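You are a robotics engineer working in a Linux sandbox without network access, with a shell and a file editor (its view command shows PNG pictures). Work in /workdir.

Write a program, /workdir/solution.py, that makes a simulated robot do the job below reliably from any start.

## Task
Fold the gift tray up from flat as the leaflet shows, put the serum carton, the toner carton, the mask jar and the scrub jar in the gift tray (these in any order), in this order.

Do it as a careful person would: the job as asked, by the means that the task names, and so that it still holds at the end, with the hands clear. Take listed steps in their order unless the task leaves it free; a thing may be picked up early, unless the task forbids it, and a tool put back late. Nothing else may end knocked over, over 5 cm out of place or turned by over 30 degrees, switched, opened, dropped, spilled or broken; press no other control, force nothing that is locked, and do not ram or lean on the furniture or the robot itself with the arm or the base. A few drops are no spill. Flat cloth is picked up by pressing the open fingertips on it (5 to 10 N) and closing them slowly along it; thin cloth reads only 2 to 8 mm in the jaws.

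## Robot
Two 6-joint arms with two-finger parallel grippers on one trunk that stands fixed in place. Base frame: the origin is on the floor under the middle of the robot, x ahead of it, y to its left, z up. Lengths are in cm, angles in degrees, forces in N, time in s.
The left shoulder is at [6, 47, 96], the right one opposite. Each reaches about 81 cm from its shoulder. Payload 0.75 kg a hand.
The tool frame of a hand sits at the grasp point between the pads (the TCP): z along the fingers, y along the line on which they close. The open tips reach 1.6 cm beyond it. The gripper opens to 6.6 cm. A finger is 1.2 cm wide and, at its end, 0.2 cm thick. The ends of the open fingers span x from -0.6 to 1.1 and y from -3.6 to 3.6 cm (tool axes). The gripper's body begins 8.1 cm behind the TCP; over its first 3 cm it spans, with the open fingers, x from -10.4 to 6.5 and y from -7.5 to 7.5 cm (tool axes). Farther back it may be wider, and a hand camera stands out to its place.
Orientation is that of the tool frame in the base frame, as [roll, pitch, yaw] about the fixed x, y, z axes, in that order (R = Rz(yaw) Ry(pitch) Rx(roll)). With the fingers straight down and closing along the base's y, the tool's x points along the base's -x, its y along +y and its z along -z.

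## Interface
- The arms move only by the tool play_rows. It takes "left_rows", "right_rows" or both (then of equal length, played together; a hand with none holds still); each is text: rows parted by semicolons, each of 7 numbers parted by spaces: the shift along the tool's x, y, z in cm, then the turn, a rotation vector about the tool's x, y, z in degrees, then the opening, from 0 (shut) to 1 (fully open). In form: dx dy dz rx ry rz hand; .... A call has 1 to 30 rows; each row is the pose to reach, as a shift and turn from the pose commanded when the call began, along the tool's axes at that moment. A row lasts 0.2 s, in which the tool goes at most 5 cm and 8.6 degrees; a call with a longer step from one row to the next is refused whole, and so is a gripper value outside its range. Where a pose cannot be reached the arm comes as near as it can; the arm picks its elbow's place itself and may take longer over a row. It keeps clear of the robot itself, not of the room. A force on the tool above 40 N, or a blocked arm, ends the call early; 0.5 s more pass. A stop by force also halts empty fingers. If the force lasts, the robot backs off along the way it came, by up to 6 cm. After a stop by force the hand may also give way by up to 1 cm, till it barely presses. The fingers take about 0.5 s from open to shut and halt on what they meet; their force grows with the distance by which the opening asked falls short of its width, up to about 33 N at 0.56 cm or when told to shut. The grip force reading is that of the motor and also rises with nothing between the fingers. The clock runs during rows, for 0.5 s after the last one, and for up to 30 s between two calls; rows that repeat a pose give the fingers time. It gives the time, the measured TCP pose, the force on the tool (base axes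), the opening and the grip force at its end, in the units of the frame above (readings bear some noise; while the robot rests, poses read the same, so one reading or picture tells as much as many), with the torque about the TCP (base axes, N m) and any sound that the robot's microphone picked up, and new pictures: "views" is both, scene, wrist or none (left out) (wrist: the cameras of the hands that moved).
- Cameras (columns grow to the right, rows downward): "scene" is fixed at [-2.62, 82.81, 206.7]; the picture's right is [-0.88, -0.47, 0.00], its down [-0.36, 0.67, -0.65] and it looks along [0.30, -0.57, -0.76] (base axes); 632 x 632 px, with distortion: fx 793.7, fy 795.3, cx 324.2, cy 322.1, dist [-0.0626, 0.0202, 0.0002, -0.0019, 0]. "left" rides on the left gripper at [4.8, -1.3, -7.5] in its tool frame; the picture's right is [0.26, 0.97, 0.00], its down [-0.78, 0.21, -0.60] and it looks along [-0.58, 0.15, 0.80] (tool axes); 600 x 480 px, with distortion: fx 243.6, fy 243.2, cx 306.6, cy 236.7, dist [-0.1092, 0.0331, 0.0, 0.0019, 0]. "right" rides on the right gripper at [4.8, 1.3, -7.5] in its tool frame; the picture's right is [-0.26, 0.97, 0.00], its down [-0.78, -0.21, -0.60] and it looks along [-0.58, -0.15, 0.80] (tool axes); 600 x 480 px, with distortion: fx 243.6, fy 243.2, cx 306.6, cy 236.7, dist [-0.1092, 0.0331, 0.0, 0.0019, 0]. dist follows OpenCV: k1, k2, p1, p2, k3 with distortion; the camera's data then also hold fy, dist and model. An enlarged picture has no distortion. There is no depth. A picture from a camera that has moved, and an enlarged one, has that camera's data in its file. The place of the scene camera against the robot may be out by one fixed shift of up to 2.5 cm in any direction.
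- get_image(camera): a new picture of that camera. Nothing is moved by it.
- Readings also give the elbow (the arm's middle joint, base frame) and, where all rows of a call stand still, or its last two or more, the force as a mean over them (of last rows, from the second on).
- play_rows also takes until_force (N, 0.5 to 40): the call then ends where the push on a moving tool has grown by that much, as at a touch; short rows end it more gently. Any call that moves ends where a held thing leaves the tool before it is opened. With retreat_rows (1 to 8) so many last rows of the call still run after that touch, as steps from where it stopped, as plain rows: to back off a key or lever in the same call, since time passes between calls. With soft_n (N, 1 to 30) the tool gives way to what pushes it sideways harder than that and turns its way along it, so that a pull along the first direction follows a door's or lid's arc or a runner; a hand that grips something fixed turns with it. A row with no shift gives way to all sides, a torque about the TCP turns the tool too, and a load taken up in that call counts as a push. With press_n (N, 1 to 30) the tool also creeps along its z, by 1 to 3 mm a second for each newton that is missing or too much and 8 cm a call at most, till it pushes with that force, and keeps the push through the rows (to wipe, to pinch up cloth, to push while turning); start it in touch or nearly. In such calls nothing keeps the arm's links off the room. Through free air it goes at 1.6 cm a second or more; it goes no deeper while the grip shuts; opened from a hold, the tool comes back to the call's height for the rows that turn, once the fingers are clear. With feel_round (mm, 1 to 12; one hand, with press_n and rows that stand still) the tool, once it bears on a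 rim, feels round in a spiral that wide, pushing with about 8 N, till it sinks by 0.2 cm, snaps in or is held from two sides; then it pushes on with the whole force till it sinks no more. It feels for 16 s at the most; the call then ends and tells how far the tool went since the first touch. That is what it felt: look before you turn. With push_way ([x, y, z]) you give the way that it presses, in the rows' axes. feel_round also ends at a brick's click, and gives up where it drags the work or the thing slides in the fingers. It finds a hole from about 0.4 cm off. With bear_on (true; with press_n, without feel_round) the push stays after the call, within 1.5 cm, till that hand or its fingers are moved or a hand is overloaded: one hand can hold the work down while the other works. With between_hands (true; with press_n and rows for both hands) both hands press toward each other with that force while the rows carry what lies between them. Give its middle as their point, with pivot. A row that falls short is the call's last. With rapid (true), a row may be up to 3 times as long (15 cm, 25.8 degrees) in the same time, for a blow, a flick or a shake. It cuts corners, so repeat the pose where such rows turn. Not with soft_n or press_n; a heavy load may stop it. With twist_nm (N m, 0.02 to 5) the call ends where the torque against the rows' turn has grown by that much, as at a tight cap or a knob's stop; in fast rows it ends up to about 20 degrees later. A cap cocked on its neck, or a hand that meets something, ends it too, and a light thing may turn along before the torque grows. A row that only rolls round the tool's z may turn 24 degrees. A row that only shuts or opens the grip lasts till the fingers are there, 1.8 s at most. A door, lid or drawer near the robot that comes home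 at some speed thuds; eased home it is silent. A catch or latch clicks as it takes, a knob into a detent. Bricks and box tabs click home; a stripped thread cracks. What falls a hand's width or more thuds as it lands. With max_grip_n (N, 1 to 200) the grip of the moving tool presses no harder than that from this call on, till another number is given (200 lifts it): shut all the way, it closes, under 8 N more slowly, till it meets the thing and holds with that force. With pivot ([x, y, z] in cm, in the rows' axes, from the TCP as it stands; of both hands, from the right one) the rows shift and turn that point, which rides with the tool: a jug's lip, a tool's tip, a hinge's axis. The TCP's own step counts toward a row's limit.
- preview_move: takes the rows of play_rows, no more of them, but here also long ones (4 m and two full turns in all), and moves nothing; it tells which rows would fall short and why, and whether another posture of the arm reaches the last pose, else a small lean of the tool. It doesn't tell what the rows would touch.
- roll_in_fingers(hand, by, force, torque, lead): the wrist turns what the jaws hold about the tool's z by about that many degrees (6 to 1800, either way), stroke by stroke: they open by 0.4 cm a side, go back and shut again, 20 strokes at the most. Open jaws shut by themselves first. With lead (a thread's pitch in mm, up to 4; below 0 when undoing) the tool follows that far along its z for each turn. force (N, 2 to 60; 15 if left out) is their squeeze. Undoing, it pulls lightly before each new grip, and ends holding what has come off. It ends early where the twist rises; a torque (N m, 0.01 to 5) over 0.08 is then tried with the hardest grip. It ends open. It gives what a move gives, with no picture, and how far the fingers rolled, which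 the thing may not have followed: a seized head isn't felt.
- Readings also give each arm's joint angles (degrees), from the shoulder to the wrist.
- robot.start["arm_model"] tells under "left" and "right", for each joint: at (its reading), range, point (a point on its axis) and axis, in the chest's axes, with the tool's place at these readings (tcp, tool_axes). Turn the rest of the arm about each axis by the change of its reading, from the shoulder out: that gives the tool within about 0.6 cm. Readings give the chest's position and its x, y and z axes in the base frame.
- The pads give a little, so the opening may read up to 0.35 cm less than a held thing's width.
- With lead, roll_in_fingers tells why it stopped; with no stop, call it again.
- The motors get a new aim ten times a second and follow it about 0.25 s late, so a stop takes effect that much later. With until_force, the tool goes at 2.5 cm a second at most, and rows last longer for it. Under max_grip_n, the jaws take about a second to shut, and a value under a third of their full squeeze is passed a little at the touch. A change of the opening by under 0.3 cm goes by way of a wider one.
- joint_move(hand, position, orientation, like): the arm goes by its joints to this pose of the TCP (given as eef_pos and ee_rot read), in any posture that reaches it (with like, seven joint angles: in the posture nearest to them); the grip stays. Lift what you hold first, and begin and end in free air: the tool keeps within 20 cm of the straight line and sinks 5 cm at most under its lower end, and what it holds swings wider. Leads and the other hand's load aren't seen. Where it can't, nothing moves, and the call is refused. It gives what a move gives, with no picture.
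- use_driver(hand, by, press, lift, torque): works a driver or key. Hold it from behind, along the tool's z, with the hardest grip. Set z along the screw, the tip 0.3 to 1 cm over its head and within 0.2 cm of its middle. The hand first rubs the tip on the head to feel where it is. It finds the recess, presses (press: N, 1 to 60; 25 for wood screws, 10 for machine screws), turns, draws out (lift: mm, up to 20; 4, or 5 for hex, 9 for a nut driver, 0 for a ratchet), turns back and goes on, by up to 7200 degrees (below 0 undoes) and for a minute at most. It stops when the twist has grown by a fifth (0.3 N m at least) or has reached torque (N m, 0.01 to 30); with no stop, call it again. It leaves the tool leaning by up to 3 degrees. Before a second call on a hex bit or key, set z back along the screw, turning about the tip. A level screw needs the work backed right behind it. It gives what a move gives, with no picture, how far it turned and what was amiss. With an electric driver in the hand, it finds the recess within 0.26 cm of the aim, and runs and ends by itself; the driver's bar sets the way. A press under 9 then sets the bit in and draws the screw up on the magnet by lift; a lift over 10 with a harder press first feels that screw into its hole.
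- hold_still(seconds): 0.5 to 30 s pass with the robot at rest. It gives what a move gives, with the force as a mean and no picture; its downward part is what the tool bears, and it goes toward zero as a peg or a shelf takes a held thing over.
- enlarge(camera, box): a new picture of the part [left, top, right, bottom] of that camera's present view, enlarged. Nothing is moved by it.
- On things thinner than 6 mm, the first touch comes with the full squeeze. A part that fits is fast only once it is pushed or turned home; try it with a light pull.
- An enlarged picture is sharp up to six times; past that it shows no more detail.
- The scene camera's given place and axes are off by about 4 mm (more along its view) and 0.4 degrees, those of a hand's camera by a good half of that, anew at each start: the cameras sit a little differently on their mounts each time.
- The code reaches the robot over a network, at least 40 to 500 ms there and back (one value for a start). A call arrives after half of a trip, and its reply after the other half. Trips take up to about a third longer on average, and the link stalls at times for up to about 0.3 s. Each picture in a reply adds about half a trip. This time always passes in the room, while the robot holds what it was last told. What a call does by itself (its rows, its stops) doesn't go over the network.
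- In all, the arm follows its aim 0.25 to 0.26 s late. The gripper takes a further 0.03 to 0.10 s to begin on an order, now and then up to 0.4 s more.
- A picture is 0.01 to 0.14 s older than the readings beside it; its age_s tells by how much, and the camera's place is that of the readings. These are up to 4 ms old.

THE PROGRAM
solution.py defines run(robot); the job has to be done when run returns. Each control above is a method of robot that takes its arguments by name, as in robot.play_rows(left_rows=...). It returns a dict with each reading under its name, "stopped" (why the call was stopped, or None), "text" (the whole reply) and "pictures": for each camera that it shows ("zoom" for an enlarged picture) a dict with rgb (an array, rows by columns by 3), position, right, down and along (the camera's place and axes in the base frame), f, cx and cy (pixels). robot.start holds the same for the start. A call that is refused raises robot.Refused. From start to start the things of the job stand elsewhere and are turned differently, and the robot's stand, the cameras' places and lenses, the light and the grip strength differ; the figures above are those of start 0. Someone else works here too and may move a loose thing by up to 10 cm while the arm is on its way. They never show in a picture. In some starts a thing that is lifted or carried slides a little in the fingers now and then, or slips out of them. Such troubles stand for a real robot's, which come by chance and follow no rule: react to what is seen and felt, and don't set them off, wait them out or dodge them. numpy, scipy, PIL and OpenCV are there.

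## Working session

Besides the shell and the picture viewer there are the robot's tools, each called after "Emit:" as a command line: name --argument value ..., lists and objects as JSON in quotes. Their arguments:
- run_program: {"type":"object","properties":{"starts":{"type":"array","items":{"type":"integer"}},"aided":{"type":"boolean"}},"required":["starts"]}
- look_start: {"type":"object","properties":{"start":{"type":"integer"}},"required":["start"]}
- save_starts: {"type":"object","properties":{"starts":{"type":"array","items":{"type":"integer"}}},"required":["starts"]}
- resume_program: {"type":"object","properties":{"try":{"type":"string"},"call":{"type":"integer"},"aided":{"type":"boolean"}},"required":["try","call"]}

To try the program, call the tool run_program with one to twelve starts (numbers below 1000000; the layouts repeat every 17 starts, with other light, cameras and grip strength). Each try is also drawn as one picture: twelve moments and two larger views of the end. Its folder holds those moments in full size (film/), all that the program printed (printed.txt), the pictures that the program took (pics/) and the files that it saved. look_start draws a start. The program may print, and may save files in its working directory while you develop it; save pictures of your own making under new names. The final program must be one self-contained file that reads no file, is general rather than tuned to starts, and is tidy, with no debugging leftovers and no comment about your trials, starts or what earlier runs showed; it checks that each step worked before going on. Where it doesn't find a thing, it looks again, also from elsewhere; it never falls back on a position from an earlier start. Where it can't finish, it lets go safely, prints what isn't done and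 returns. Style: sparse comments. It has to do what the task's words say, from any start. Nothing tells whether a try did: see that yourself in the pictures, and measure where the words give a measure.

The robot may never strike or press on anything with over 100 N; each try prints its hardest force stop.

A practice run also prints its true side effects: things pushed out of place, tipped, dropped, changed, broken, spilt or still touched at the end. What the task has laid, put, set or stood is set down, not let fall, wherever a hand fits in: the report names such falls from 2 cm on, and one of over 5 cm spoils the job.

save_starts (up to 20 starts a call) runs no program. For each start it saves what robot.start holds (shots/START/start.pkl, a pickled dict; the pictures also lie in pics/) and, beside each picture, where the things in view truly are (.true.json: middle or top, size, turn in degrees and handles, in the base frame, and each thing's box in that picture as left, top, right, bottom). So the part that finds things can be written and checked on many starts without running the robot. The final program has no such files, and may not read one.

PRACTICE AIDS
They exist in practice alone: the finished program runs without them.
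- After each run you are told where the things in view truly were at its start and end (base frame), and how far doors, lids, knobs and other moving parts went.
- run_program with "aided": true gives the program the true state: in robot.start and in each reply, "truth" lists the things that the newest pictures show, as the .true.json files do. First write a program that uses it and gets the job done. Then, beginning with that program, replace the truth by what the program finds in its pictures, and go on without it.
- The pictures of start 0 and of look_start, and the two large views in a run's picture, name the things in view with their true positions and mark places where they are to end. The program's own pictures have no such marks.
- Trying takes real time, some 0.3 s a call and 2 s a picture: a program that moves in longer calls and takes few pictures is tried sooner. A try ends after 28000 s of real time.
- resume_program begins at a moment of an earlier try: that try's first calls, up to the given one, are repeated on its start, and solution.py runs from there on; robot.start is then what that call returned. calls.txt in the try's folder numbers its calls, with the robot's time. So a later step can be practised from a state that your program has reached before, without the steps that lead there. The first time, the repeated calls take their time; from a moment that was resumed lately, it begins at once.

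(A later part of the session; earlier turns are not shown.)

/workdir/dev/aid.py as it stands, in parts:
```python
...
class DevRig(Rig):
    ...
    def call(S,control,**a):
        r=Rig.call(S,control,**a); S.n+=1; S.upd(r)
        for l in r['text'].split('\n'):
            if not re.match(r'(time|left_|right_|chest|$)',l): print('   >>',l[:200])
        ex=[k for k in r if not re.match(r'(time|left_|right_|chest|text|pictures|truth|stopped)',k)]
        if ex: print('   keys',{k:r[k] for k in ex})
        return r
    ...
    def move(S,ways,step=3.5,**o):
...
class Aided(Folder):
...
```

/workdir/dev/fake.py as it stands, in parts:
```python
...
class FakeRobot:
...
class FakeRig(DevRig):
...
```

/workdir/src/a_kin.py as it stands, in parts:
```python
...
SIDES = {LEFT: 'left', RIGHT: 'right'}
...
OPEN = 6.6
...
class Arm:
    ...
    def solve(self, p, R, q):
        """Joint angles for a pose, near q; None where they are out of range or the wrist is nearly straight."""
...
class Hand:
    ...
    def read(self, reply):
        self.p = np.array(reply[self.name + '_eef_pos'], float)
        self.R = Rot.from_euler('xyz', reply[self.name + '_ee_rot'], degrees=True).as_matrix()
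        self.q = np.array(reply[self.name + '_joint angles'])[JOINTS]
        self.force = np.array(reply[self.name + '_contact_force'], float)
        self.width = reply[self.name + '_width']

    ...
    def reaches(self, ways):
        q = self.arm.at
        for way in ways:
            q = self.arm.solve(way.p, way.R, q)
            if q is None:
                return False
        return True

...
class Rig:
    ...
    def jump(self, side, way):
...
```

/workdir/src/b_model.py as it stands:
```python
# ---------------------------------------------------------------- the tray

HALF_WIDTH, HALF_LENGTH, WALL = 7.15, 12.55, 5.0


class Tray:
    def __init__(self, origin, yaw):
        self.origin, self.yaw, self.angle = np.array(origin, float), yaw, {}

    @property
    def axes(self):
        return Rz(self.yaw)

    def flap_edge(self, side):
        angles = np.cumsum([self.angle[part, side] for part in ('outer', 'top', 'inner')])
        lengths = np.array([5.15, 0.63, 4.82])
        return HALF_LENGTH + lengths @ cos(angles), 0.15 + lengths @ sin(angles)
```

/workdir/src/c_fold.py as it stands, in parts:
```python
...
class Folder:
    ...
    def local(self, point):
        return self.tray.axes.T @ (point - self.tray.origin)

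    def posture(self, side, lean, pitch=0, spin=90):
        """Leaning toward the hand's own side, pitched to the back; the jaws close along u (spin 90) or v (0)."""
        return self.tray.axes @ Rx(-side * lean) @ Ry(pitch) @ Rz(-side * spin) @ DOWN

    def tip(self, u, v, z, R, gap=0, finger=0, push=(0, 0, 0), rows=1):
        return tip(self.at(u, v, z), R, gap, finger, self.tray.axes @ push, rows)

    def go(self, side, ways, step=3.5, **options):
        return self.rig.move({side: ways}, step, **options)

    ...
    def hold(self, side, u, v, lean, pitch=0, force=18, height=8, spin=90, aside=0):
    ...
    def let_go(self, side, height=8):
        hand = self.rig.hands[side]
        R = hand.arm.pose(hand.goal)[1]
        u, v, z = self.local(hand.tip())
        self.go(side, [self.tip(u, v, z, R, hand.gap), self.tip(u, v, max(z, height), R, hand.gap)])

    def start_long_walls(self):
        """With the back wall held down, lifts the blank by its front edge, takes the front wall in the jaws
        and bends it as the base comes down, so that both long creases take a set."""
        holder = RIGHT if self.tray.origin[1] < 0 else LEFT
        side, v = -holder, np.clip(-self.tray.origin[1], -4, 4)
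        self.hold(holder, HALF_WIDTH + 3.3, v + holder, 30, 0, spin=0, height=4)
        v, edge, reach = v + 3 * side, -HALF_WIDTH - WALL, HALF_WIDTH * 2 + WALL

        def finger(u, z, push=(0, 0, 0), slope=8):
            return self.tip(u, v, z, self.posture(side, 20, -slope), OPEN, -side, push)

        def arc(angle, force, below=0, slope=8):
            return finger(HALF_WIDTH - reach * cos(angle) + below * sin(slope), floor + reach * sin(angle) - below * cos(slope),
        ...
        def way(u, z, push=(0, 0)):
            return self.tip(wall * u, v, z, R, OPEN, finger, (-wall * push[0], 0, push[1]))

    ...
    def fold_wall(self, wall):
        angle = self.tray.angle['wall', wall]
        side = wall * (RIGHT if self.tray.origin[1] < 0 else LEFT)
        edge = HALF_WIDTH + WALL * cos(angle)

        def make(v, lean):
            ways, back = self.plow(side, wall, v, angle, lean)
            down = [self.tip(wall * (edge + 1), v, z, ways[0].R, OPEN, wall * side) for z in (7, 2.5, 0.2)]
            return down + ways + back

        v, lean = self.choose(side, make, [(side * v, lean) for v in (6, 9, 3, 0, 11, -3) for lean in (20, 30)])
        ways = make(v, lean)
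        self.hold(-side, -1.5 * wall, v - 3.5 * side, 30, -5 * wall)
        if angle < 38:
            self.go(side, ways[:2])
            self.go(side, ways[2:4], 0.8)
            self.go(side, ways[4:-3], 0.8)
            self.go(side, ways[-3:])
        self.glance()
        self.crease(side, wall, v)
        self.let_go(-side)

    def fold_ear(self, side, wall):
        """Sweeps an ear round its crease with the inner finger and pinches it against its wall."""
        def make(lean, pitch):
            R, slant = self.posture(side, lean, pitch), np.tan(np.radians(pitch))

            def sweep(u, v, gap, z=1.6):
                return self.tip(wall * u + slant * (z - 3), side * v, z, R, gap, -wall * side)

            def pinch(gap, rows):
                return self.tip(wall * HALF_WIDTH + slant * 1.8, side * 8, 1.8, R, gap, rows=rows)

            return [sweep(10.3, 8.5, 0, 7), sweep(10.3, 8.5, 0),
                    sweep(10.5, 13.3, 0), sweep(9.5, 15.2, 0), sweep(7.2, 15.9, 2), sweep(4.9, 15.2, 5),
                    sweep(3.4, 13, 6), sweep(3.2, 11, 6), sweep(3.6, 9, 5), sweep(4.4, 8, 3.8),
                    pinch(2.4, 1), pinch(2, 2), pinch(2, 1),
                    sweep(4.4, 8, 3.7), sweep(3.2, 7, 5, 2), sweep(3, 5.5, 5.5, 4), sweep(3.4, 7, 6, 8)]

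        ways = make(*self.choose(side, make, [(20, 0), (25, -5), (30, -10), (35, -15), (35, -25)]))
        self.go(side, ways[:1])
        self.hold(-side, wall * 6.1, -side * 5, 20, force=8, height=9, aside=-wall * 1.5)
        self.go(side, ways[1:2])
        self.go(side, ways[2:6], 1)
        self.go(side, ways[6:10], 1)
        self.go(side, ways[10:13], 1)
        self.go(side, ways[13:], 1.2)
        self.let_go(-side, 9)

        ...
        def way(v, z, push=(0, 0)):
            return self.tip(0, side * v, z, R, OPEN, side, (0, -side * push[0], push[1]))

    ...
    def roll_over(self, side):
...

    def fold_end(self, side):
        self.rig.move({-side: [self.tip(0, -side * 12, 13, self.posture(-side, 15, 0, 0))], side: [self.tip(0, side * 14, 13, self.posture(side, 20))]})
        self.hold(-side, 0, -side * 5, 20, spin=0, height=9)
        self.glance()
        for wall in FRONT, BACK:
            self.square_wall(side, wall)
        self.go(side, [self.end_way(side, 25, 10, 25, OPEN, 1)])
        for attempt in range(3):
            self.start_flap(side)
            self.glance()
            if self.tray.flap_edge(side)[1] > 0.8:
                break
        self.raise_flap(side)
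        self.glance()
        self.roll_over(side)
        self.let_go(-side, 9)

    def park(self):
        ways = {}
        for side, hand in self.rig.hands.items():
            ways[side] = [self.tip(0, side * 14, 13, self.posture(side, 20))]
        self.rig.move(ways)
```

```bash
cd /workdir; cat dev/e6.py; cat dev/k1.py dev/fake.py; cat /tmp/lst2.py; python3 /tmp/lst2.py
```

```text
def run(robot):
    g=Rig(robot)
    def frame():
        T=g.truth['gift tray']; return np.array([*T['centre'][:2],74.8]),Rz(T['yaw']+90)
    c,Y=frame()
    W=lambda u,v,z: c+Y@np.array([u,v,z])
    RR=Y@Rx(20)@Ry(-15)@Rz(90)@DOWN; RL=Y@Rx(-20)@Ry(-15)@Rz(-90)@DOWN
    g.jump('left',W(8,24,14),RL); g.jump('right',W(8,-24,14),RR)
    def both(u,z,**k): g.move(left=[at(W(u,21,z),RL)],right=[at(W(u,-21,z),RR)],**k)
    both(8.2,2); both(8.2,0,step=0.6,tag='down'); both(-1.0,0,step=1,tag='pull'); both(0,5)
    c,Y=frame()
    RB=Y@Rx(-15)@Ry(-40)@Rz(-90)@DOWN
    B=lambda u,z,R=RB: at(W(u,9,z),R,0,0)
    RH=Y@Rx(35)@Rz(90)@DOWN
    g.move(right=[at(W(0,-12,6),RH),at(W(0,-8,2),RH)],left=[at(W(0,18,8),RL),B(-13.5,3)]); g.move(left=[B(-13.5,-0.9)],step=0.6,tag='low')
    g.move(left=[B(-11,-0.9)],step=0.5,tag='under')
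    for z in (0.3,1,1.5):
        g.move(left=[B(-11,z)],step=0.5,tag='up'); print(g.truth['gift tray front wall'])
    g.zoom(W(-8,0,1),16)
    g.move(left=[B(-11,0.3)],step=0.5,tag='up')
    g.move(right=[at(W(0,-8,-0.3),RH)],step=0.6,tag='press')
    for a in (30,45,60,75,90,105,120,135,150,165):
        b=np.radians(a)
        h=min(2.8,4*np.sin(b))
        g.move(left=[B(-7.15-h/np.tan(b)-0.3,h)],step=1); s=g.ang()
        if a%45==0: g.zoom(W(-8,0,1),16)
        g.move(left=[B(-11.0,0.3)],step=1); print(a,s,'|',g.ang())
    robot.hold_still(seconds=10); g.move(left=[B(-11.3,0.6)],tag='later')
    robot.hold_still(seconds=30); g.move(left=[B(-11.3,0.6)],tag='later')
for i in range(17):
    r=FakeRobot(i)
    for t in r.start['truth']:
        if t['name']=='gift tray' and t['centre'][0]>44: t['centre'][0]=42.5
        if t['name']=='gift tray back wall': t['now']=15
    S=Aided(r,FakeRig); S.tray.angle['wall',1]=15
    try:
        for s in SIDES: S.rig.jump(s,S.tip(0,s*12,14,S.posture(s,25)))
        S.fold_front_wall(); S.tray.angle['wall',1]=15; S.fold_back_wall(); S.fold_ears(-1); S.fold_ears(1)
    except Trouble as e:
        import traceback; print(i,S.tray.origin,e,[f.name for f in traceback.extract_tb(e.__traceback__)][1:4])
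for k,v in FakeRig.low.items(): print(k,np.round(v,1))
import sys,json,pickle,glob
from scipy.spatial import cKDTree
class FakeRobot:
    class Refused(Exception): pass
    def __init__(S,i):
        S.start=pickle.load(open(f'/workdir/shots/{i}/start.pkl','rb'))
        S.start['truth']=[t for f in glob.glob(f'/workdir/shots/{i}/pics/*.true.json') for t in json.load(open(f))['things']]
class FakeRig(DevRig):
    low={}
    def put(S,H,q,gap):
        H.q=H.goal=q; H.p,H.R=H.arm.pose(q); H.width=H.gap=gap
    def jump(S,side,way):
        H=S.hands[side]; q=H.arm.solve(way.p,way.R,H.arm.at)
        if q is None: raise Trouble('jump')
        S.put(H,q,H.gap)
    def call(S,*a,**k): return {}
    def move(S,ways,step=3.5,**o):
        f=sys._getframe(1)
        while f.f_code.co_name in('go',): f=f.f_back
        name=f.f_back.f_code.co_name+'.'+f.f_code.co_name
        paths={s:S.hands[s].plan(w,step) for s,w in ways.items()}
        for i in range(max(map(len,paths.values()))):
            for s,p in paths.items():
                q,gap,w=p[min(i,len(p)-1)]; S.put(S.hands[s],q,gap)
            if i%2: continue
            A,B=[hand_points(H.p,H.R,H.gap) for H in S.hands.values()]
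            d=cKDTree(A).query(B)[0].min(); q5=min(S.hands[s].q[4] for s in ways)
            x=min((P[P[:,2]<96][:,0].min() if (P[:,2]<96).any() else 99) for P in (A,B))
            o=S.low.get(name,(99,99,99)); S.low[name]=(min(o[0],d),min(o[1],q5),min(o[2],x))
        return ''
import json,pickle,numpy as np
for i in range(17):
    T={}
    for c in ['left','right','scene']:
        for t in json.load(open(f'shots/{i}/pics/000_{c}.true.json'))['things']: T[t['name']]=t
    d=pickle.load(open(f'shots/{i}/start.pkl','rb'))
    c=np.array(T['gift tray']['centre']); a=np.radians(T['gift tray']['yaw']+90)
    s=f"{i:2d} T {c[0]:.1f} {c[1]:5.1f} {T['gift tray']['yaw']+90:+.0f} cam {np.round(d['pictures']['scene']['position']).astype(int)}"
    for n in ['serum carton','mask jar','toner carton','scrub jar']:
        if n not in T: s+=f' | {n[:3]} ?'; continue
        e=np.array(T[n]['centre'])-c
        s+=f" | {n[:3]} {e[0]*np.cos(a)+e[1]*np.sin(a):5.1f} {-e[0]*np.sin(a)+e[1]*np.cos(a):5.1f} z{T[n]['centre'][2]:.1f}"+(f" {T[n]['yaw']%180:3.0f}" if 'cart' in n else '')
    print(s)
 0 T 51.9   1.5 +0 cam [ -3  83 207] | ser   6.7  27.1 z76.5 174 | mas   5.7  34.3 z76.8 | ton  15.0 -32.4 z76.5 141 | scr -10.3 -24.7 z76.8
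 1 T 45.1   3.4 +1 cam [ 17 -67 140] | ser  14.0  32.9 z76.5 134 | mas   2.3  37.7 z76.4 | ton  13.9 -31.5 z76.5 104 | scr -11.4 -25.3 z76.8
 2 T 50.0   5.8 +0 cam [ 22 -92 170] | ser  14.5  30.5 z76.5 155 | mas   2.9  36.8 z76.6 | ton  12.3 -34.2 z76.5 155 | scr -11.5 -35.5 z76.8
 3 T 50.0  -3.4 -1 cam [ 19 -87 184] | ser  16.6  23.5 z76.5  68 | mas  -9.5  32.4 z76.8 | ton  12.0 -29.2 z76.5 122 | scr -12.1 -29.4 z76.8
 4 T 39.2   6.1 +2 cam [ 19 -68 145] | ser  -9.0  35.8 z76.5  84 | mas  17.4  20.0 z76.8 | ton  -8.4 -33.6 z76.5  68 | scr  18.1 -10.5 z76.8
 5 T 39.6  -3.1 -1 cam [ 24 -77 136] | ser   0.4  37.7 z76.2 177 | mas  12.7  26.0 z76.8 | ton  16.8  -9.5 z76.5  96 | scr   4.4 -31.7 z76.8
 6 T 46.1  -2.9 +2 cam [ 25 -75 138] | ser  10.8  27.7 z76.5  85 | mas  -1.4  27.1 z76.8 | ton  16.4 -14.4 z76.5  83 | scr   3.4 -35.0 z76.8
 7 T 38.6  -2.1 +0 cam [ 12 -47 164] | ser  -5.6  37.7 z76.3  27 | mas   9.6  34.9 z76.8 | ton   9.1 -36.4 z76.5 137 | scr  13.9 -22.8 z76.8
 8 T 39.5   7.0 +0 cam [-18 -76 222] | ser  14.7  37.7 z76.2 179 | mas   2.2  29.9 z76.8 | ton  18.0 -25.8 z76.5  60 | scr  17.8 -10.8 z76.8
 9 T 40.9 -10.8 +2 cam [  11 -116  154] | ser   9.7  34.4 z76.5  82 | mas -12.4  23.0 z76.8 | ton  16.3  -2.9 z76.5  77 | scr -14.0 -32.0 z76.8
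10 T 39.9   2.4 -1 cam [-30 -69 223] | ser  -8.4  38.1 z76.3 158 | mas   9.0  41.2 z76.0 | ton  17.7 -21.4 z76.5 108 | scr  18.0  -5.0 z76.8
11 T 40.8  -5.7 +2 cam [ 23 -77 136] | ser  17.9  19.0 z76.5  62 | mas  -8.6  37.0 z76.5 | ton  13.9 -26.2 z76.5 173 | scr   3.0 -28.4 z76.8
12 T 39.4   7.7 +1 cam [ 21 -63 150] | ser  18.2  30.0 z76.5  66 | mas  15.8  16.8 z76.8 | ton  13.9 -32.4 z76.5   9 | scr  -8.1 -36.9 z76.6
13 T 39.0  -5.0 +1 cam [ 15  58 162] | ser   4.9  36.9 z76.4 145 | mas  -8.2  41.5 z76.0 | ton  18.5   3.5 z76.5 132 | scr  -8.0 -26.9 z76.8
14 T 45.8  -4.2 +2 cam [ 14 -53 163] | ser  15.4  31.4 z76.5  41 | mas   3.4  30.4 z76.8 | ton  14.6 -30.3 z76.5 122 | scr -11.6 -30.3 z76.8
15 T 46.1   6.9 -1 cam [ 27 -14 177] | ser   1.6  37.6 z76.4  86 | mas  17.1  22.1 z76.8 | ton   4.3 -30.2 z76.5 117 | scr  16.5 -20.2 z76.8
16 T 43.8  -9.3 +1 cam [ 26 -11 182] | ser  -1.8  42.2 z75.7   3 | mas -11.5  30.7 z76.8 | ton  16.7 -21.5 z76.5  92 | scr  16.6 -31.9 z76.8
```

```bash
cd /workdir; python3 - <<'E'
s=open('dev/aid.py').read()
s=s.replace("""            if not re.match(r'(time|left_|right_|chest|$)',l): print('   >>',l[:200])
        ex=[k for k in r if not re.match(r'(time|left_|right_|chest|text|pictures|truth|stopped)',k)]
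        if ex: print('   keys',{k:r[k] for k in ex})""","""            if not re.match(r'(time|left|right|chest|stops so far|[0-9.]+ times|$)',l): print('   >>',l[:200])""")
open('dev/aid.py','w').write(s)
s=open('src/c_fold.py').read()
s=s.replace("""    def fold_end(self, side):""","""    def seat_tabs(self, side):
        \"\"\"Presses on the top of a closed end wall, which drives its tabs home.\"\"\"
        R = self.posture(side, -4)
        self.go(side, [self.tip(0, side * 11.5, z, R) for z in (9, 6.5)])
        text = self.go(side, [self.tip(0, side * 11.5, 5.2, R, push=(0, 0, -force)) for force in (3, 15)], 0.5)
        self.go(side, [self.tip(0, side * 11.5, 9, R)])
        return text

    def pull(self, distance):
        \"\"\"Draws the flat blank toward the robot by the back edges of both end flaps.\"\"\"
        def both(u, z):
            return {side: [self.tip(u, side * 21, z, self.posture(side, 20, -12))] for side in SIDES}

        self.rig.move(both(8.2, 9))
        self.rig.move(both(8.2, 2))
        self.rig.move(both(8.2, -0.1), 0.6)
        self.rig.move(both(6.8 - distance, -0.1), 1)
        self.rig.move(both(7.5 - distance, 9))

    def fold_end(self, side):""")
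s=s.replace("""        self.roll_over(side)
        self.let_go(-side, 9)""","""        self.roll_over(side)
        self.seat_tabs(side)
        self.let_go(-side, 9)""")
open('src/c_fold.py','w').write(s)
E
cat > dev/k2.py <<'E'
import traceback
def trial(i,x,y):
    r=FakeRobot(i)
    for t in r.start['truth']:
        if t['name']=='gift tray': t['centre'][0]=x; t['centre'][1]=y
    S=Aided(r,FakeRig); S.glance=lambda: None
    bad=[]
    def do(f,*a):
        try: S.park(); f(*a)
        except Trouble as e: bad.append('.'.join([f.name for f in traceback.extract_tb(e.__traceback__)][1:3])+str(a))
    for s in SIDES: S.rig.jump(s,S.tip(0,s*14,14,S.posture(s,20)))
    do(S.start_long_walls)
    for w in (-1,1):
        S.tray.angle['wall',w]=20; do(S.fold_wall,w)
    for s in (-1,1):
        for w in (-1,1): do(S.fold_ear,s,w)
    for s in (-1,1):
        S.tray.angle['outer',s]=12; do(S.fold_end,s)
    return bad
for x in (37,39,41,43,44.5,46,48):
    for y in (-11,0,8):
        FakeRig.low={}
        b=trial(7,x,y)
        print(x,y,b,np.round(np.min(list(FakeRig.low.values()),0),1),flush=True)
for k,v in FakeRig.low.items(): print(k,np.round(v,1))
E
cat src/a_kin.py src/b_model.py src/c_fold.py dev/res7.py dev/aid.py dev/fake.py dev/k2.py > /tmp/k.py; time python3 /tmp/k.py
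```

```text
37 -11 [] [ 0.3 12.3 14.2]
37 0 [] [ 0.3 13.8 14.2]
37 8 [] [ 0.3  8.3 14.2]
39 -11 [] [ 0.2 14.3 16.2]
39 0 [] [ 0.3 14.2 16.2]
39 8 [] [ 0.3  9.  16.2]
41 -11 ['fold_end.roll_over(1,)'] [ 0.2  8.3 18.2]
41 0 [] [ 0.3 15.  18.2]
41 8 [] [ 0.2 10.1 18.2]
43 -11 ['start_long_walls.go()', 'fold_end.roll_over(1,)'] [ 0.1 10.  20.2]
43 0 [] [ 0.3 16.  20.2]
43 8 [] [ 0.2 11.5 20.2]
44.5 -11 ['start_long_walls.go()', 'fold_end.roll_over(1,)'] [ 0.1 11.3 21.7]
44.5 0 ['fold_wall.choose(1,)'] [ 0.3 17.  21.7]
44.5 8 [] [ 0.2 12.7 21.7]
46 -11 ['start_long_walls.go()', 'fold_end.square_wall(1,)'] [ 0.3 12.7 23.2]
46 0 ['fold_wall.choose(1,)'] [ 0.3 18.1 23.2]
46 8 ['start_long_walls.go()', 'fold_end.roll_over(-1,)'] [ 0.1 14.  23.2]
48 -11 ['start_long_walls.go()', 'fold_wall.hold(1,)', 'fold_end.square_wall(1,)'] [ 0.3 14.7 25.2]
48 0 ['fold_wall.choose(1,)', 'fold_ear.hold(1, 1)'] [ 0.2 19.7 25.2]
48 8 ['start_long_walls.go()', 'fold_wall.choose(1,)', 'fold_end.roll_over(-1,)'] [ 0.1 15.9 25.2]
do.park [ 1.2 44.6 31.9]
start_long_walls.hold [ 8.9 48.4 40.9]
do.start_long_walls [ 4.6 29.1 28. ]
fold_wall.hold [ 0.9 54.6 41. ]
do.fold_wall [ 0.4 29.7 27.8]
fold_wall.crease [ 0.5 32.1 25.2]
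fold_wall.let_go [ 3.4 54.6 29. ]
do.fold_ear [ 0.1 30.  30. ]
fold_ear.hold [ 0.3 37.4 30.2]
fold_ear.let_go [ 0.5 37.4 34.1]
do.fold_end [10.2 50.3 39.7]
fold_end.hold [ 9.2 45.9 39.7]
fold_end.square_wall [ 5.1 15.9 27.5]
fold_end.start_flap [17.1 59.  39.7]
fold_end.raise_flap [ 5.  43.3 39.7]
fold_end.roll_over [ 4.  48.  39.7]
fold_end.seat_tabs [ 1.3 66.3 39.7]
fold_end.let_go [ 0.6 49.3 39.7]
real	2m1.508s
user	2m0.619s
sys	0m0.332s
```

```bash
cd /workdir; python3 - <<'E'
s=open('dev/fake.py').read()
s=s.replace("""        name=f.f_back.f_code.co_name+'.'+f.f_code.co_name""","""        name=f.f_back.f_code.co_name+'.'+f.f_code.co_name+':'+str(f.f_lineno)""")
s=s.replace("""            o=S.low.get(name,(99,99,99)); S.low[name]=(min(o[0],d),min(o[1],q5),min(o[2],x))""","""            o=S.low.get(name,(99,99,99)); S.low[name]=(min(o[0],d),min(o[1],q5),min(o[2],x))
            if d<o[0]:
                dd,ii=cKDTree(A).query(B); j=dd.argmin(); HA,HB=S.hands.values()
                S.why[name]=(i,max(map(len,paths.values())),HA.R.T@(A[ii[j]]-HA.p),HB.R.T@(B[j]-HB.p),S.job.local(HA.tip()),S.job.local(HB.tip()))""")
s=s.replace("    low={}","    low={}; why={}")
open('dev/fake.py','w').write(s)
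s=open('dev/k2.py').read()
s=s[:s.index('for x in (37')]+"""
for x,y in eval(sys.argv[1]):
    FakeRig.low={}
    b=trial(7,x,y)
    print(x,y,b,np.round(np.min(list(FakeRig.low.values()),0),1),flush=True)
    for k,v in FakeRig.low.items():
        if v[0]<2 or v[1]<14: print('  ',k,np.round(v,1),*FakeRig.why[k])
"""
open('dev/k2.py','w').write(s)
E
cat > kk <<'E'
#!/bin/bash
cd /workdir; cat src/a_kin.py src/b_model.py src/c_fold.py dev/res7.py dev/aid.py dev/fake.py dev/k2.py > /tmp/k.py; python3 /tmp/k.py "$@"
E
chmod +x kk; ./kk "[(40,-2),(40,7)]"; cat src/a_kin.py src/b_model.py | wc -l
```

```text
40 -2 [] [ 0.3 15.  17.2]
   do.park:573 [ 1.2 33.9 23.9] 0 4 [-11.3  -2.7  -8.1] [-11.3   2.7  -8.1] [-4.8  8.8  9.2] [-4.6 -7.3 10. ]
   fold_wall.hold:325 [ 0.9 32.6 29.9] 4 7 [-11.3   2.7 -11.6] [-11.3   0.   -8.1] [-1.5 -2.5  8. ] [ -0. -14.  13.]
   do.fold_wall:421 [ 0.4 18.7 21.2] 12 14 [-3.5  5.7 -8. ] [-11.3   2.7  -9.8] [-3.2  6.3  4.4] [1.5 2.5 0.1]
   do.fold_wall:422 [ 0.8 22.5 20.9] 0 4 [-3.   7.5 -8.1] [-11.3   2.7  -9.8] [-4.3  6.3  4.6] [1.5 2.5 0.1]
   fold_wall.crease:402 [ 0.5 19.5 18. ] 12 49 [-3.   7.5 -9.5] [-11.3   1.3  -9.8] [-4.1  6.   3. ] [1.5 2.5 0.1]
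   fold_wall.crease:403 [ 0.5 25.6 21. ] 0 7 [-3.   7.5 -9.5] [-11.3   1.3  -9.8] [-4.1  6.   3. ] [1.5 2.5 0.1]
   fold_ear.hold:325 [ 0.5 40.  22.2] 4 6 [-11.3  -2.7  -9.8] [-11.3  -2.7 -11.5] [10.3  8.5  7. ] [ 4.6 -5.   5.7]
   fold_ear.hold:326 [ 0.3 32.5 22.2] 0 4 [-11.3  -2.7 -13.3] [-11.3  -2.7  -8.1] [-5.  5.  2.] [-10.3  -8.5   7. ]
   fold_ear.hold:328 [ 0.8 31.2 22.2] 0 3 [-11.3  -1.3 -15. ] [-11.3  -2.7  -8.1] [-6.1  5.   0.2] [-10.3  -8.5   7. ]
   do.fold_ear:447 [ 0.8 30.3 22.2] 0 2 [-11.3  -1.3 -13.3] [-11.3  -2.7  -8.1] [-6.1  5.   0.1] [-10.3  -8.5   4.3]
   do.fold_ear:448 [ 0.3 24.3 22. ] 0 12 [-11.3  -1.4  -9.8] [-11.3  -2.7  -8.1] [-6.1  5.   0.1] [-10.3  -9.5   1.6]
   do.fold_ear:449 [ 0.4 27.6 25.4] 10 11 [-11.3  -2.7  -9.8] [-11.3   2.7 -11.6] [-6.3  8.   1.6] [-6.1 -5.   0.1]
   do.fold_ear:450 [ 0.4 30.3 25.3] 0 4 [-11.3  -2.7  -9.8] [-11.3   1.4 -11.6] [7.1 8.  1.8] [ 6.1 -5.   0.1]
   do.fold_ear:451 [ 0.4 31.  26.2] 0 10 [-11.3  -2.7  -9.8] [-11.3   2.7 -11.6] [-6.3  8.   1.6] [-6.1 -5.   0.1]
   fold_ear.let_go:334 [ 0.5 31.2 26.1] 2 4 [-11.3   2.7 -11.5] [-11.3  -2.7 -13.3] [-6.4  7.   8. ] [-6.1 -5.   6.1]
   fold_end.seat_tabs:536 [ 1.4 63.5 32.5] 2 6 [-11.3  -2.7  -8.1] [ 3.   7.5 -9.6] [-0.  11.5  5.2] [-0.  -5.   0.1]
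   fold_end.let_go:334 [ 0.6 38.3 32.5] 2 4 [-11.3  -2.7  -8.1] [ 3.   7.5 -8.1] [-0.  11.5  9. ] [-0.  -5.   6.1]
40 7 [] [ 0.3 10.4 17.2]
   do.park:573 [ 1.2 38.4 23.9] 0 4 [-11.3  -2.7  -8.1] [-11.3   2.7  -8.1] [-4.6  7.3 10. ] [-4.8 -8.8  9.2]
   fold_wall.hold:325 [ 0.9 39.3 29.9] 4 7 [-11.3  -2.7 -11.5] [-11.3  -0.   -8.1] [ 1.5 -2.5  8. ] [  0. -14.  13.]
   do.fold_wall:421 [ 0.4 25.1 21.2] 12 14 [-11.3  -2.7  -9.8] [-3.5 -5.7 -8. ] [ 1.5 -2.5  0.1] [-3.2 -6.3  4.4]
   do.fold_wall:422 [ 0.8 28.5 20.9] 0 4 [-3.  -7.5 -8.1] [-11.3  -2.7  -9.8] [4.3 6.3 4.6] [-1.5  2.5  0.1]
   fold_wall.crease:402 [ 0.5 25.8 18. ] 12 49 [-11.3  -1.4  -9.8] [-3.  -7.5 -9.6] [ 1.5 -2.5  0.1] [-4.1 -6.   3. ]
   fold_wall.crease:403 [ 0.5 31.5 21. ] 0 7 [-11.3  -1.4  -9.8] [-3.  -7.5 -9.5] [ 1.5 -2.5  0.1] [-4.1 -6.   3. ]
   fold_ear.hold:325 [ 0.5 37.4 22.2] 4 6 [-11.3   2.7 -11.6] [-11.3   2.7  -9.8] [4.6 5.  5.7] [10.3 -8.5  7. ]
   fold_ear.hold:326 [ 0.3 29.6 22.2] 0 4 [-11.3   2.7  -8.1] [-11.3   2.7 -13.3] [-10.3   8.5   7. ] [-5.  -5.   1.9]
   fold_ear.hold:328 [ 0.8 28.3 22.2] 0 3 [-11.3   2.7  -8.1] [-11.3   1.3 -15. ] [-10.3   8.5   7. ] [-6.1 -5.   0.2]
   do.fold_ear:447 [ 0.8 28.4 22.2] 0 2 [-11.3   2.7  -8.1] [-11.3   1.3 -13.3] [-10.3   8.5   4.3] [-6.1 -5.   0.1]
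   do.fold_ear:448 [ 0.3 23.5 22. ] 0 12 [-11.3   2.7  -9.8] [-11.3   1.3  -8.1] [6.1 5.  0.1] [10.3 -9.5  1.6]
   do.fold_ear:449 [ 0.4 27.  25.4] 10 11 [-11.3  -2.7  -9.8] [-11.3   2.7 -11.6] [-6.3  8.   1.6] [-6.1 -5.   0.1]
   do.fold_ear:450 [ 0.4 28.2 25.3] 0 4 [-11.3  -2.7  -9.8] [-11.3   1.3 -11.5] [7.1 8.  1.8] [ 6.1 -5.   0.1]
   do.fold_ear:451 [ 0.4 28.9 26.2] 0 10 [-11.3  -2.7 -11.6] [-11.3   2.7  -9.8] [6.1 5.  0.1] [ 6.2 -8.   1.6]
   fold_ear.let_go:334 [ 0.5 28.3 26.1] 2 4 [-11.3   2.7 -13.3] [-11.3  -2.7 -11.5] [-6.1  5.   6.1] [-6.4 -7.   8. ]
   fold_end.square_wall:483 [ 5.9 10.4 19.5] 2 7 [-11.3  -2.7  -8.1] [  3.    7.5 -11. ] [0.  8.  6.5] [-0.  -5.   0.1]
   fold_end.square_wall:484 [ 5.8 10.7 20.1] 4 5 [-11.3  -2.7  -8.1] [ -3.    7.5 -11. ] [7.4 8.  4. ] [-0.  -5.   0.1]
   fold_end.square_wall:485 [ 6.8 11.1 19.5] 0 4 [-11.3  -2.7  -8.1] [ -3.    7.5 -11. ] [8.7 8.  4. ] [-0.  -5.   0.1]
   fold_end.seat_tabs:536 [ 1.4 58.3 32.5] 2 6 [ 3.  -7.5 -9.5] [-11.3   2.7  -8.1] [-0.   5.   0.1] [ -0.  -11.5   5.2]
   fold_end.let_go:334 [ 0.6 35.4 32.5] 2 4 [ 3.  -7.5 -8.1] [-11.3   2.7  -8.1] [-0.   5.   6.1] [ -0.  -11.5   9. ]
282
```

```bash
cd /workdir; ls runs/*/pics/*left.png runs/*/pics/*right.png | wc -l; for r in runs/*; do n=$(ls $r/pics 2>/dev/null | grep -c -E "left.png|right.png"); [ $n -gt 0 ] && echo -n "$r:$n "; done; echo; ls runs/044_start7/pics | head -30; cat runs/044_start7/pics/$(ls runs/044_start7/pics | grep json | head -1)
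```

```text
80
runs/002_start16:2 runs/003_start1:5 runs/004_start1:2 runs/005_start1:2 runs/005_start7:2 runs/006_start7:2 runs/007_start1:2 runs/008_start1:2 runs/008_start7:2 runs/009_start1:2 runs/010_start1:2 runs/011_start1:2 runs/012_start1:2 runs/013_start1:2 runs/014_start1:2 runs/015_start1:2 runs/016_start1:2 runs/017_start1:2 runs/018_start1:2 runs/019_start1:2 runs/020_start2:2 runs/021_start2:2 runs/022_start2:2 runs/023_start2:2 runs/024_start2:2 runs/025_start2:2 runs/026_start2:2 runs/027_start2:2 runs/028_start16:2 runs/033_start16:2 runs/034_start16:2 runs/034_start7:2 runs/039_start7:2 runs/040_start7:2 runs/041_start7:2 runs/044_start7:2 runs/045_start7:3 runs/052_start7:2 
000_left.json
000_left.png
000_right.json
000_right.png
000_scene.json
000_scene.png
{"position": [28.33, 11.63, 111.34], "right": [-0.2529, 0.9672, 0.0216], "down": [0.7841, 0.1918, 0.5903], "along": [0.5669, 0.1662, -0.8069], "f": 243.6, "cx": 306.6, "cy": 236.7, "fy": 243.2, "dist": [-0.1092, 0.0331, 0.0, 0.0019, 0], "model": "radial", "age_s": 0.049}
```

```bash
cd /workdir; python3 - <<'E'
s=open('src/c_fold.py').read()
s=s.replace("self.hold(-side, -1.5 * wall, v - 3.5 * side, 30, -5 * wall)","self.hold(-side, -1.5 * wall, v - 7 * side, 30, -5 * wall)")
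s=s.replace("self.hold(-side, wall * 6.1, -side * 5, 20, force=8","self.hold(-side, wall * 6.1, -side * 7, 20, force=8")
s=s.replace("""        self.seat_tabs(side)
        self.let_go(-side, 9)""","""        self.let_go(-side, 9)
        self.go(-side, [self.tip(0, -side * 14, 13, self.posture(-side, 20, 0, 0))])
        self.seat_tabs(side)""")
s=s.replace("np.clip(-self.tray.origin[1], -4, 4)","np.clip(-self.tray.origin[1], -7, 7)")
open('src/c_fold.py','w').write(s)
s=open('src/a_kin.py').read()
s=s.replace("""            q = self.arm.solve(way.p, way.R, q)
            if q is None:
                return False""","""            q = self.arm.solve(way.p, way.R, q)
            if q is None or q[4] < 13:
                return False""")
open('src/a_kin.py','w').write(s)
E
./kk "[(40,-2),(42.5,-11)]"
cat > dev/e30.py <<'E'
def run(robot):
    S=Aided(robot)
    for s in SIDES: S.rig.jump(s,S.tip(0,s*14,14,S.posture(s,20)))
    for (u,v,z,lean,pitch,spin,gap) in ((0,14,14,20,0,90,0),(0,14,20,10,0,90,0),(0,14,20,10,0,90,OPEN),(0,18,18,15,0,0,0),(4,18,18,15,10,0,0),(0,18,18,15,0,0,OPEN)):
        S.rig.move({s:[S.tip(u,s*v,z,S.posture(s,lean,pitch,spin),gap)] for s in SIDES},views='wrist')
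E
RES=7 ./mk2 dev/e30.py
```

```text
40 -2 [] [ 0.5 15.  17.2]
   fold_ear.hold:325 [ 1.1 34.5 22.2] 2 5 [-11.3   2.7  -9.8] [-11.3   2.7  -8.1] [-10.3   8.5   7. ] [-4.6 -7.   9. ]
   do.fold_ear:447 [ 1.9 30.3 22.2] 0 2 [-11.3   1.3  -8.1] [-11.3   2.7 -11.6] [-10.3   8.5   4.3] [-6.1 -7.   0.2]
   do.fold_ear:448 [ 2.  24.3 22. ] 0 12 [-11.3  -1.3  -9.8] [-11.3  -2.7  -8.1] [-6.1  7.   0.1] [-10.3  -9.5   1.6]
   do.fold_ear:449 [ 0.6 27.6 25.4] 10 11 [-11.3  -2.7  -8.1] [-11.3   2.7  -9.8] [-6.3  8.   1.6] [-6.1 -7.   0.2]
   do.fold_ear:450 [ 0.6 30.3 25.3] 0 4 [-11.3  -1.3  -8.1] [-11.3   2.7  -9.8] [-7.2  8.   1.8] [-6.1 -7.   0.2]
   do.fold_ear:451 [ 0.5 31.  26.2] 6 10 [-11.3  -2.7  -8.1] [-11.3   2.7 -13.3] [5.9 5.9 5. ] [ 6.1 -7.   0.1]
   fold_ear.let_go:334 [ 0.7 29.9 26.1] 2 4 [-11.3  -2.7  -9.8] [-11.3   2.7  -8.1] [-6.1  7.   6.1] [-6.4 -7.   8. ]
42.5 -11 ['fold_end.roll_over(1,)'] [ 0.5 17.8 19.7]
   fold_ear.hold:325 [ 1.1 34.  24.7] 2 5 [-11.3   2.7  -9.8] [-11.3   2.7  -8.1] [-10.3   8.5   7. ] [-4.6 -7.   9. ]
   do.fold_ear:447 [ 1.9 30.4 24.7] 0 2 [-11.3  -2.7 -11.6] [-11.3  -1.3  -8.1] [-6.1  7.   0.1] [-10.3  -8.5   4.3]
   do.fold_ear:448 [ 2.  26.2 24.5] 0 12 [-11.3   2.7  -8.1] [-11.3   2.7  -8.1] [6.1 7.  0.2] [10.3 -9.5  1.6]
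   do.fold_ear:449 [ 0.6 30.  27.9] 10 11 [-11.3  -2.7  -8.1] [-11.3   2.7  -9.8] [-6.3  8.   1.6] [-6.1 -7.   0.1]
   do.fold_ear:450 [ 0.6 30.1 27.8] 0 4 [-11.3   0.   -9.8] [-11.3   2.7  -8.1] [6.1 7.  0.2] [ 7.1 -8.   1.8]
   do.fold_ear:451 [ 0.5 30.8 28.7] 6 10 [-11.3  -2.7 -13.3] [-11.3   2.7  -8.1] [-6.1  7.   0.1] [-5.9 -5.9  5. ]
   fold_ear.let_go:334 [ 0.5 29.3 28.6] 2 4 [-11.3   2.7  -9.8] [-11.3   0.   -8.1] [6.1 7.  6. ] [ 6.4 -7.   8. ]
```

Emit:
resume_program --try "049_start7" --call 161 --aided true

```text
start 7: the program ran to its end; ended at 358 s after 8 calls; force stops 0; side effects: none; picture: runs/055_start7/film.png
truly, at the start (base frame, cm): gift tray middle [38.6, -2.1, 74.9], turned -90.0 degrees; serum carton middle [33.0, 35.6, 76.3], turned 27.0 degrees; gift tray inside top [39.0, -2.1, 75.1], turned -90.0 degrees; toner carton middle [47.7, -38.5, 76.5], turned -43.0 degrees; mask jar middle [48.2, 32.8, 76.8], turned -82.0 degrees; scrub jar middle [52.5, -24.9, 76.8], turned -165.0 degrees; gift tray right outer wall middle [38.7, -17.2, 74.9], turned to 0.0 degrees (shut 90.0, open 0.0); gift tray right wall top middle [38.7, -20.1, 74.9], turned to -0.0 degrees (shut 90.0, open 0.0); gift tray right inner wall middle [38.8, -22.9, 74.9], turned to 0.0 degrees (shut 90.0, open 0.0); gift tray right front ear middle [29.1, -17.6, 74.9], turned to 0.0 degrees (shut 90.0, open 0.0); gift tray right back ear middle [48.3, -17.4, 74.9], turned to 0.0 degrees (shut 90.0, open 0.0); gift tray left front ear middle [28.9, 13.3, 74.9], turned to 0.0 degrees (shut 90.0, open 0.0); gift tray left outer wall middle [38.5, 13.1, 74.9], turned to 0.0 degrees (shut 90.0, open 0.0); gift tray left wall top middle [38.4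, 16.0, 74.9], turned to -0.0 degrees (shut 90.0, open 0.0); blue work board middle [40.6, -2.1, 74.4], turned -90.0 degrees; gift tray left inner wall middle [38.4, 18.8, 74.9], turned to -0.0 degrees (shut 90.0, open 0.0)
truly, at the end (base frame, cm): gift tray middle [39.5, -1.7, 74.9], turned -92.0 degrees; serum carton middle [33.0, 35.6, 76.3], turned 26.0 degrees; gift tray inside top [39.9, -1.7, 75.1], turned -92.0 degrees; toner carton middle [47.7, -38.8, 76.5], turned -42.0 degrees; mask jar middle [48.3, 32.7, 76.8], turned -82.0 degrees; scrub jar middle [52.5, -25.0, 76.8], turned -165.0 degrees; gift tray left inner wall middle [40.0, 12.0, 81.2], turned to 32.5 degrees (shut 90.0, open 0.0); gift tray left wall top middle [40.0, 14.0, 79.3], turned to 56.5 degrees (shut 90.0, open 0.0); gift tray left outer wall middle [40.0, 12.5, 77.0], turned to 51.2 degrees (shut 90.0, open 0.0); gift tray right back ear middle [43.3, -15.2, 77.3], turned to 68.4 degrees (shut 90.0, open 0.0); gift tray right front ear middle [35.0, -14.9, 77.4], turned to 69.7 degrees (shut 90.0, open 0.0); gift tray left back ear middle [43.8, 10.6, 77.3], turned to 88.0 degrees (shut 90.0, open 0.0); gift tray left front ear middle [36.0, 10.8, 77.4], turned to 87.5 degrees (shut 90.0, open 0.0); gift tray right wall top middle [39.0, -19.7, 75.0], turned to -0.0 degrees (shut 90.0, open 0.0); gift tray right inner wall middle [38.9, -22.5, 75.0], turned to -0.0 degrees (shut 90.0, open 0.0); gift tray right outer wall middle [39.1, -16.8, 75.0], turned to 0.2 degrees (shut 90.0, open 0.0)
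truly, parts that move: gift tray right outer wall turns from 90 (shut) to 0 (open) degrees: 0 at the start, 0 to 0.2 on the way, 0.2 at the end; gift tray right wall top turns from 90 (shut) to 0 (open) degrees: -0 at the start, -0 to -0 on the way, -0 at the end; gift tray right inner wall turns from 90 (shut) to 0 (open) degrees: 0 at the start, 0 to 0 on the way, -0 at the end; gift tray right front ear turns from 90 (shut) to 0 (open) degrees: 0 at the start, 0 to 69.7 on the way, 69.7 at the end; gift tray right back ear turns from 90 (shut) to 0 (open) degrees: 0 at the start, 0 to 68.4 on the way, 68.4 at the end; gift tray left front ear turns from 90 (shut) to 0 (open) degrees: 0 at the start, 0 to 87.5 on the way, 87.5 at the end; gift tray left outer wall turns from 90 (shut) to 0 (open) degrees: 0 at the start, 0 to 51.2 on the way, 51.2 at the end; gift tray left wall top turns from 90 (shut) to 0 (open) degrees: -0 at the start, -0 to 56.5 on the way, 56.5 at the end
[3] run l [-0.1 14.  14. ] e[-0.1 -0.  -0. ] F[ 0. -0. -4.] q5=56 bw=91 lbe=88 lfe=88 liw=32 low=51 lwt=56 rbe=68 rfe=70 T39.5,-1.7,-2
[3] run r [ -0.  -14.1  14. ] e[-0.  -0.1 -0. ] F[-0. -1. -2.] q5=52 bw=91 lbe=88 lfe=88 liw=32 low=51 lwt=56 rbe=68 rfe=70 T39.5,-1.7,-2
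[4] run l [-0.1 13.9 19.8] e[-0.1 -0.1 -0.2] F[-6.  6. -1.] q5=73 bw=91 lbe=88 lfe=88 liw=32 low=51 lwt=56 rbe=68 rfe=70 T39.5,-1.7,-2
[4] run r [ -0.2 -13.7  19.8] e[-0.1  0.3 -0.2] F[-4. -5. -2.] q5=70 bw=91 lbe=88 lfe=88 liw=32 low=51 lwt=56 rbe=68 rfe=70 T39.5,-1.7,-2
[5] run l [-3.3 13.9 19.9][ 3.3 13.9 19.9] e[ 0.  -0.1 -0.1] F[-6.  5. -1.] q5=73 bw=91 lbe=88 lfe=88 liw=32 low=51 lwt=56 rbe=68 rfe=70 T39.5,-1.7,-2
[5] run r [  3.2 -13.8  19.8][ -3.4 -13.8  19.8] e[-0.1  0.2 -0.2] F[-4. -3. -0.] q5=70 bw=91 lbe=88 lfe=88 liw=32 low=51 lwt=56 rbe=68 rfe=70 T39.5,-1.7,-2
[6] run l [ 0. 18. 18.] e[ 0. -0.  0.] F[ 6. -5. -0.] q5=64 bw=91 lbe=88 lfe=88 liw=32 low=51 lwt=56 rbe=68 rfe=70 T39.5,-1.7,-2
[6] run r [  0.1 -18.   18.1] e[0.1 0.  0.1] F[6. 4. 0.] q5=61 bw=91 lbe=88 lfe=88 liw=32 low=51 lwt=56 rbe=68 rfe=70 T39.5,-1.7,-2
[7] run l [ 4.  18.2 18. ] e[ 0.   0.2 -0. ] F[-7.  4. -2.] q5=81 bw=91 lbe=88 lfe=88 liw=32 low=51 lwt=56 rbe=68 rfe=70 T39.5,-1.7,-2
[7] run r [  3.9 -18.1  17.9] e[-0.1 -0.1 -0.1] F[-7. -3. -1.] q5=77 bw=91 lbe=88 lfe=88 liw=32 low=51 lwt=56 rbe=68 rfe=70 T39.5,-1.7,-2
[8] run l [ 0.1 14.8 19. ][ 0.1 21.1 17.3] e[ 0.1 -0.   0.1] F[ 6. -4.  1.] q5=64 bw=91 lbe=88 lfe=88 liw=32 low=51 lwt=56 rbe=68 rfe=70 T39.5,-1.7,-2
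[8] run r [  0.1 -21.1  17.3][  0.1 -14.7  19. ] e[0.1 0.1 0.2] F[5. 4. 0.] q5=62 bw=91 lbe=88 lfe=88 liw=32 low=51 lwt=56 rbe=68 rfe=70 T39.5,-1.7,-2
```

```bash
cd /workdir; ls runs/055_start7/pics; ./mont 480 3 $(ls runs/055_start7/pics/*right.png | tail -6)
```

```text
204_left.json
204_left.png
204_right.json
204_right.png
205_left.json
205_left.png
205_right.json
205_right.png
206_left.json
206_left.png
206_right.json
206_right.png
207_left.json
207_left.png
207_right.json
207_right.png
208_left.json
208_left.png
208_right.json
208_right.png
209_left.json
209_left.png
209_right.json
209_right.png
```

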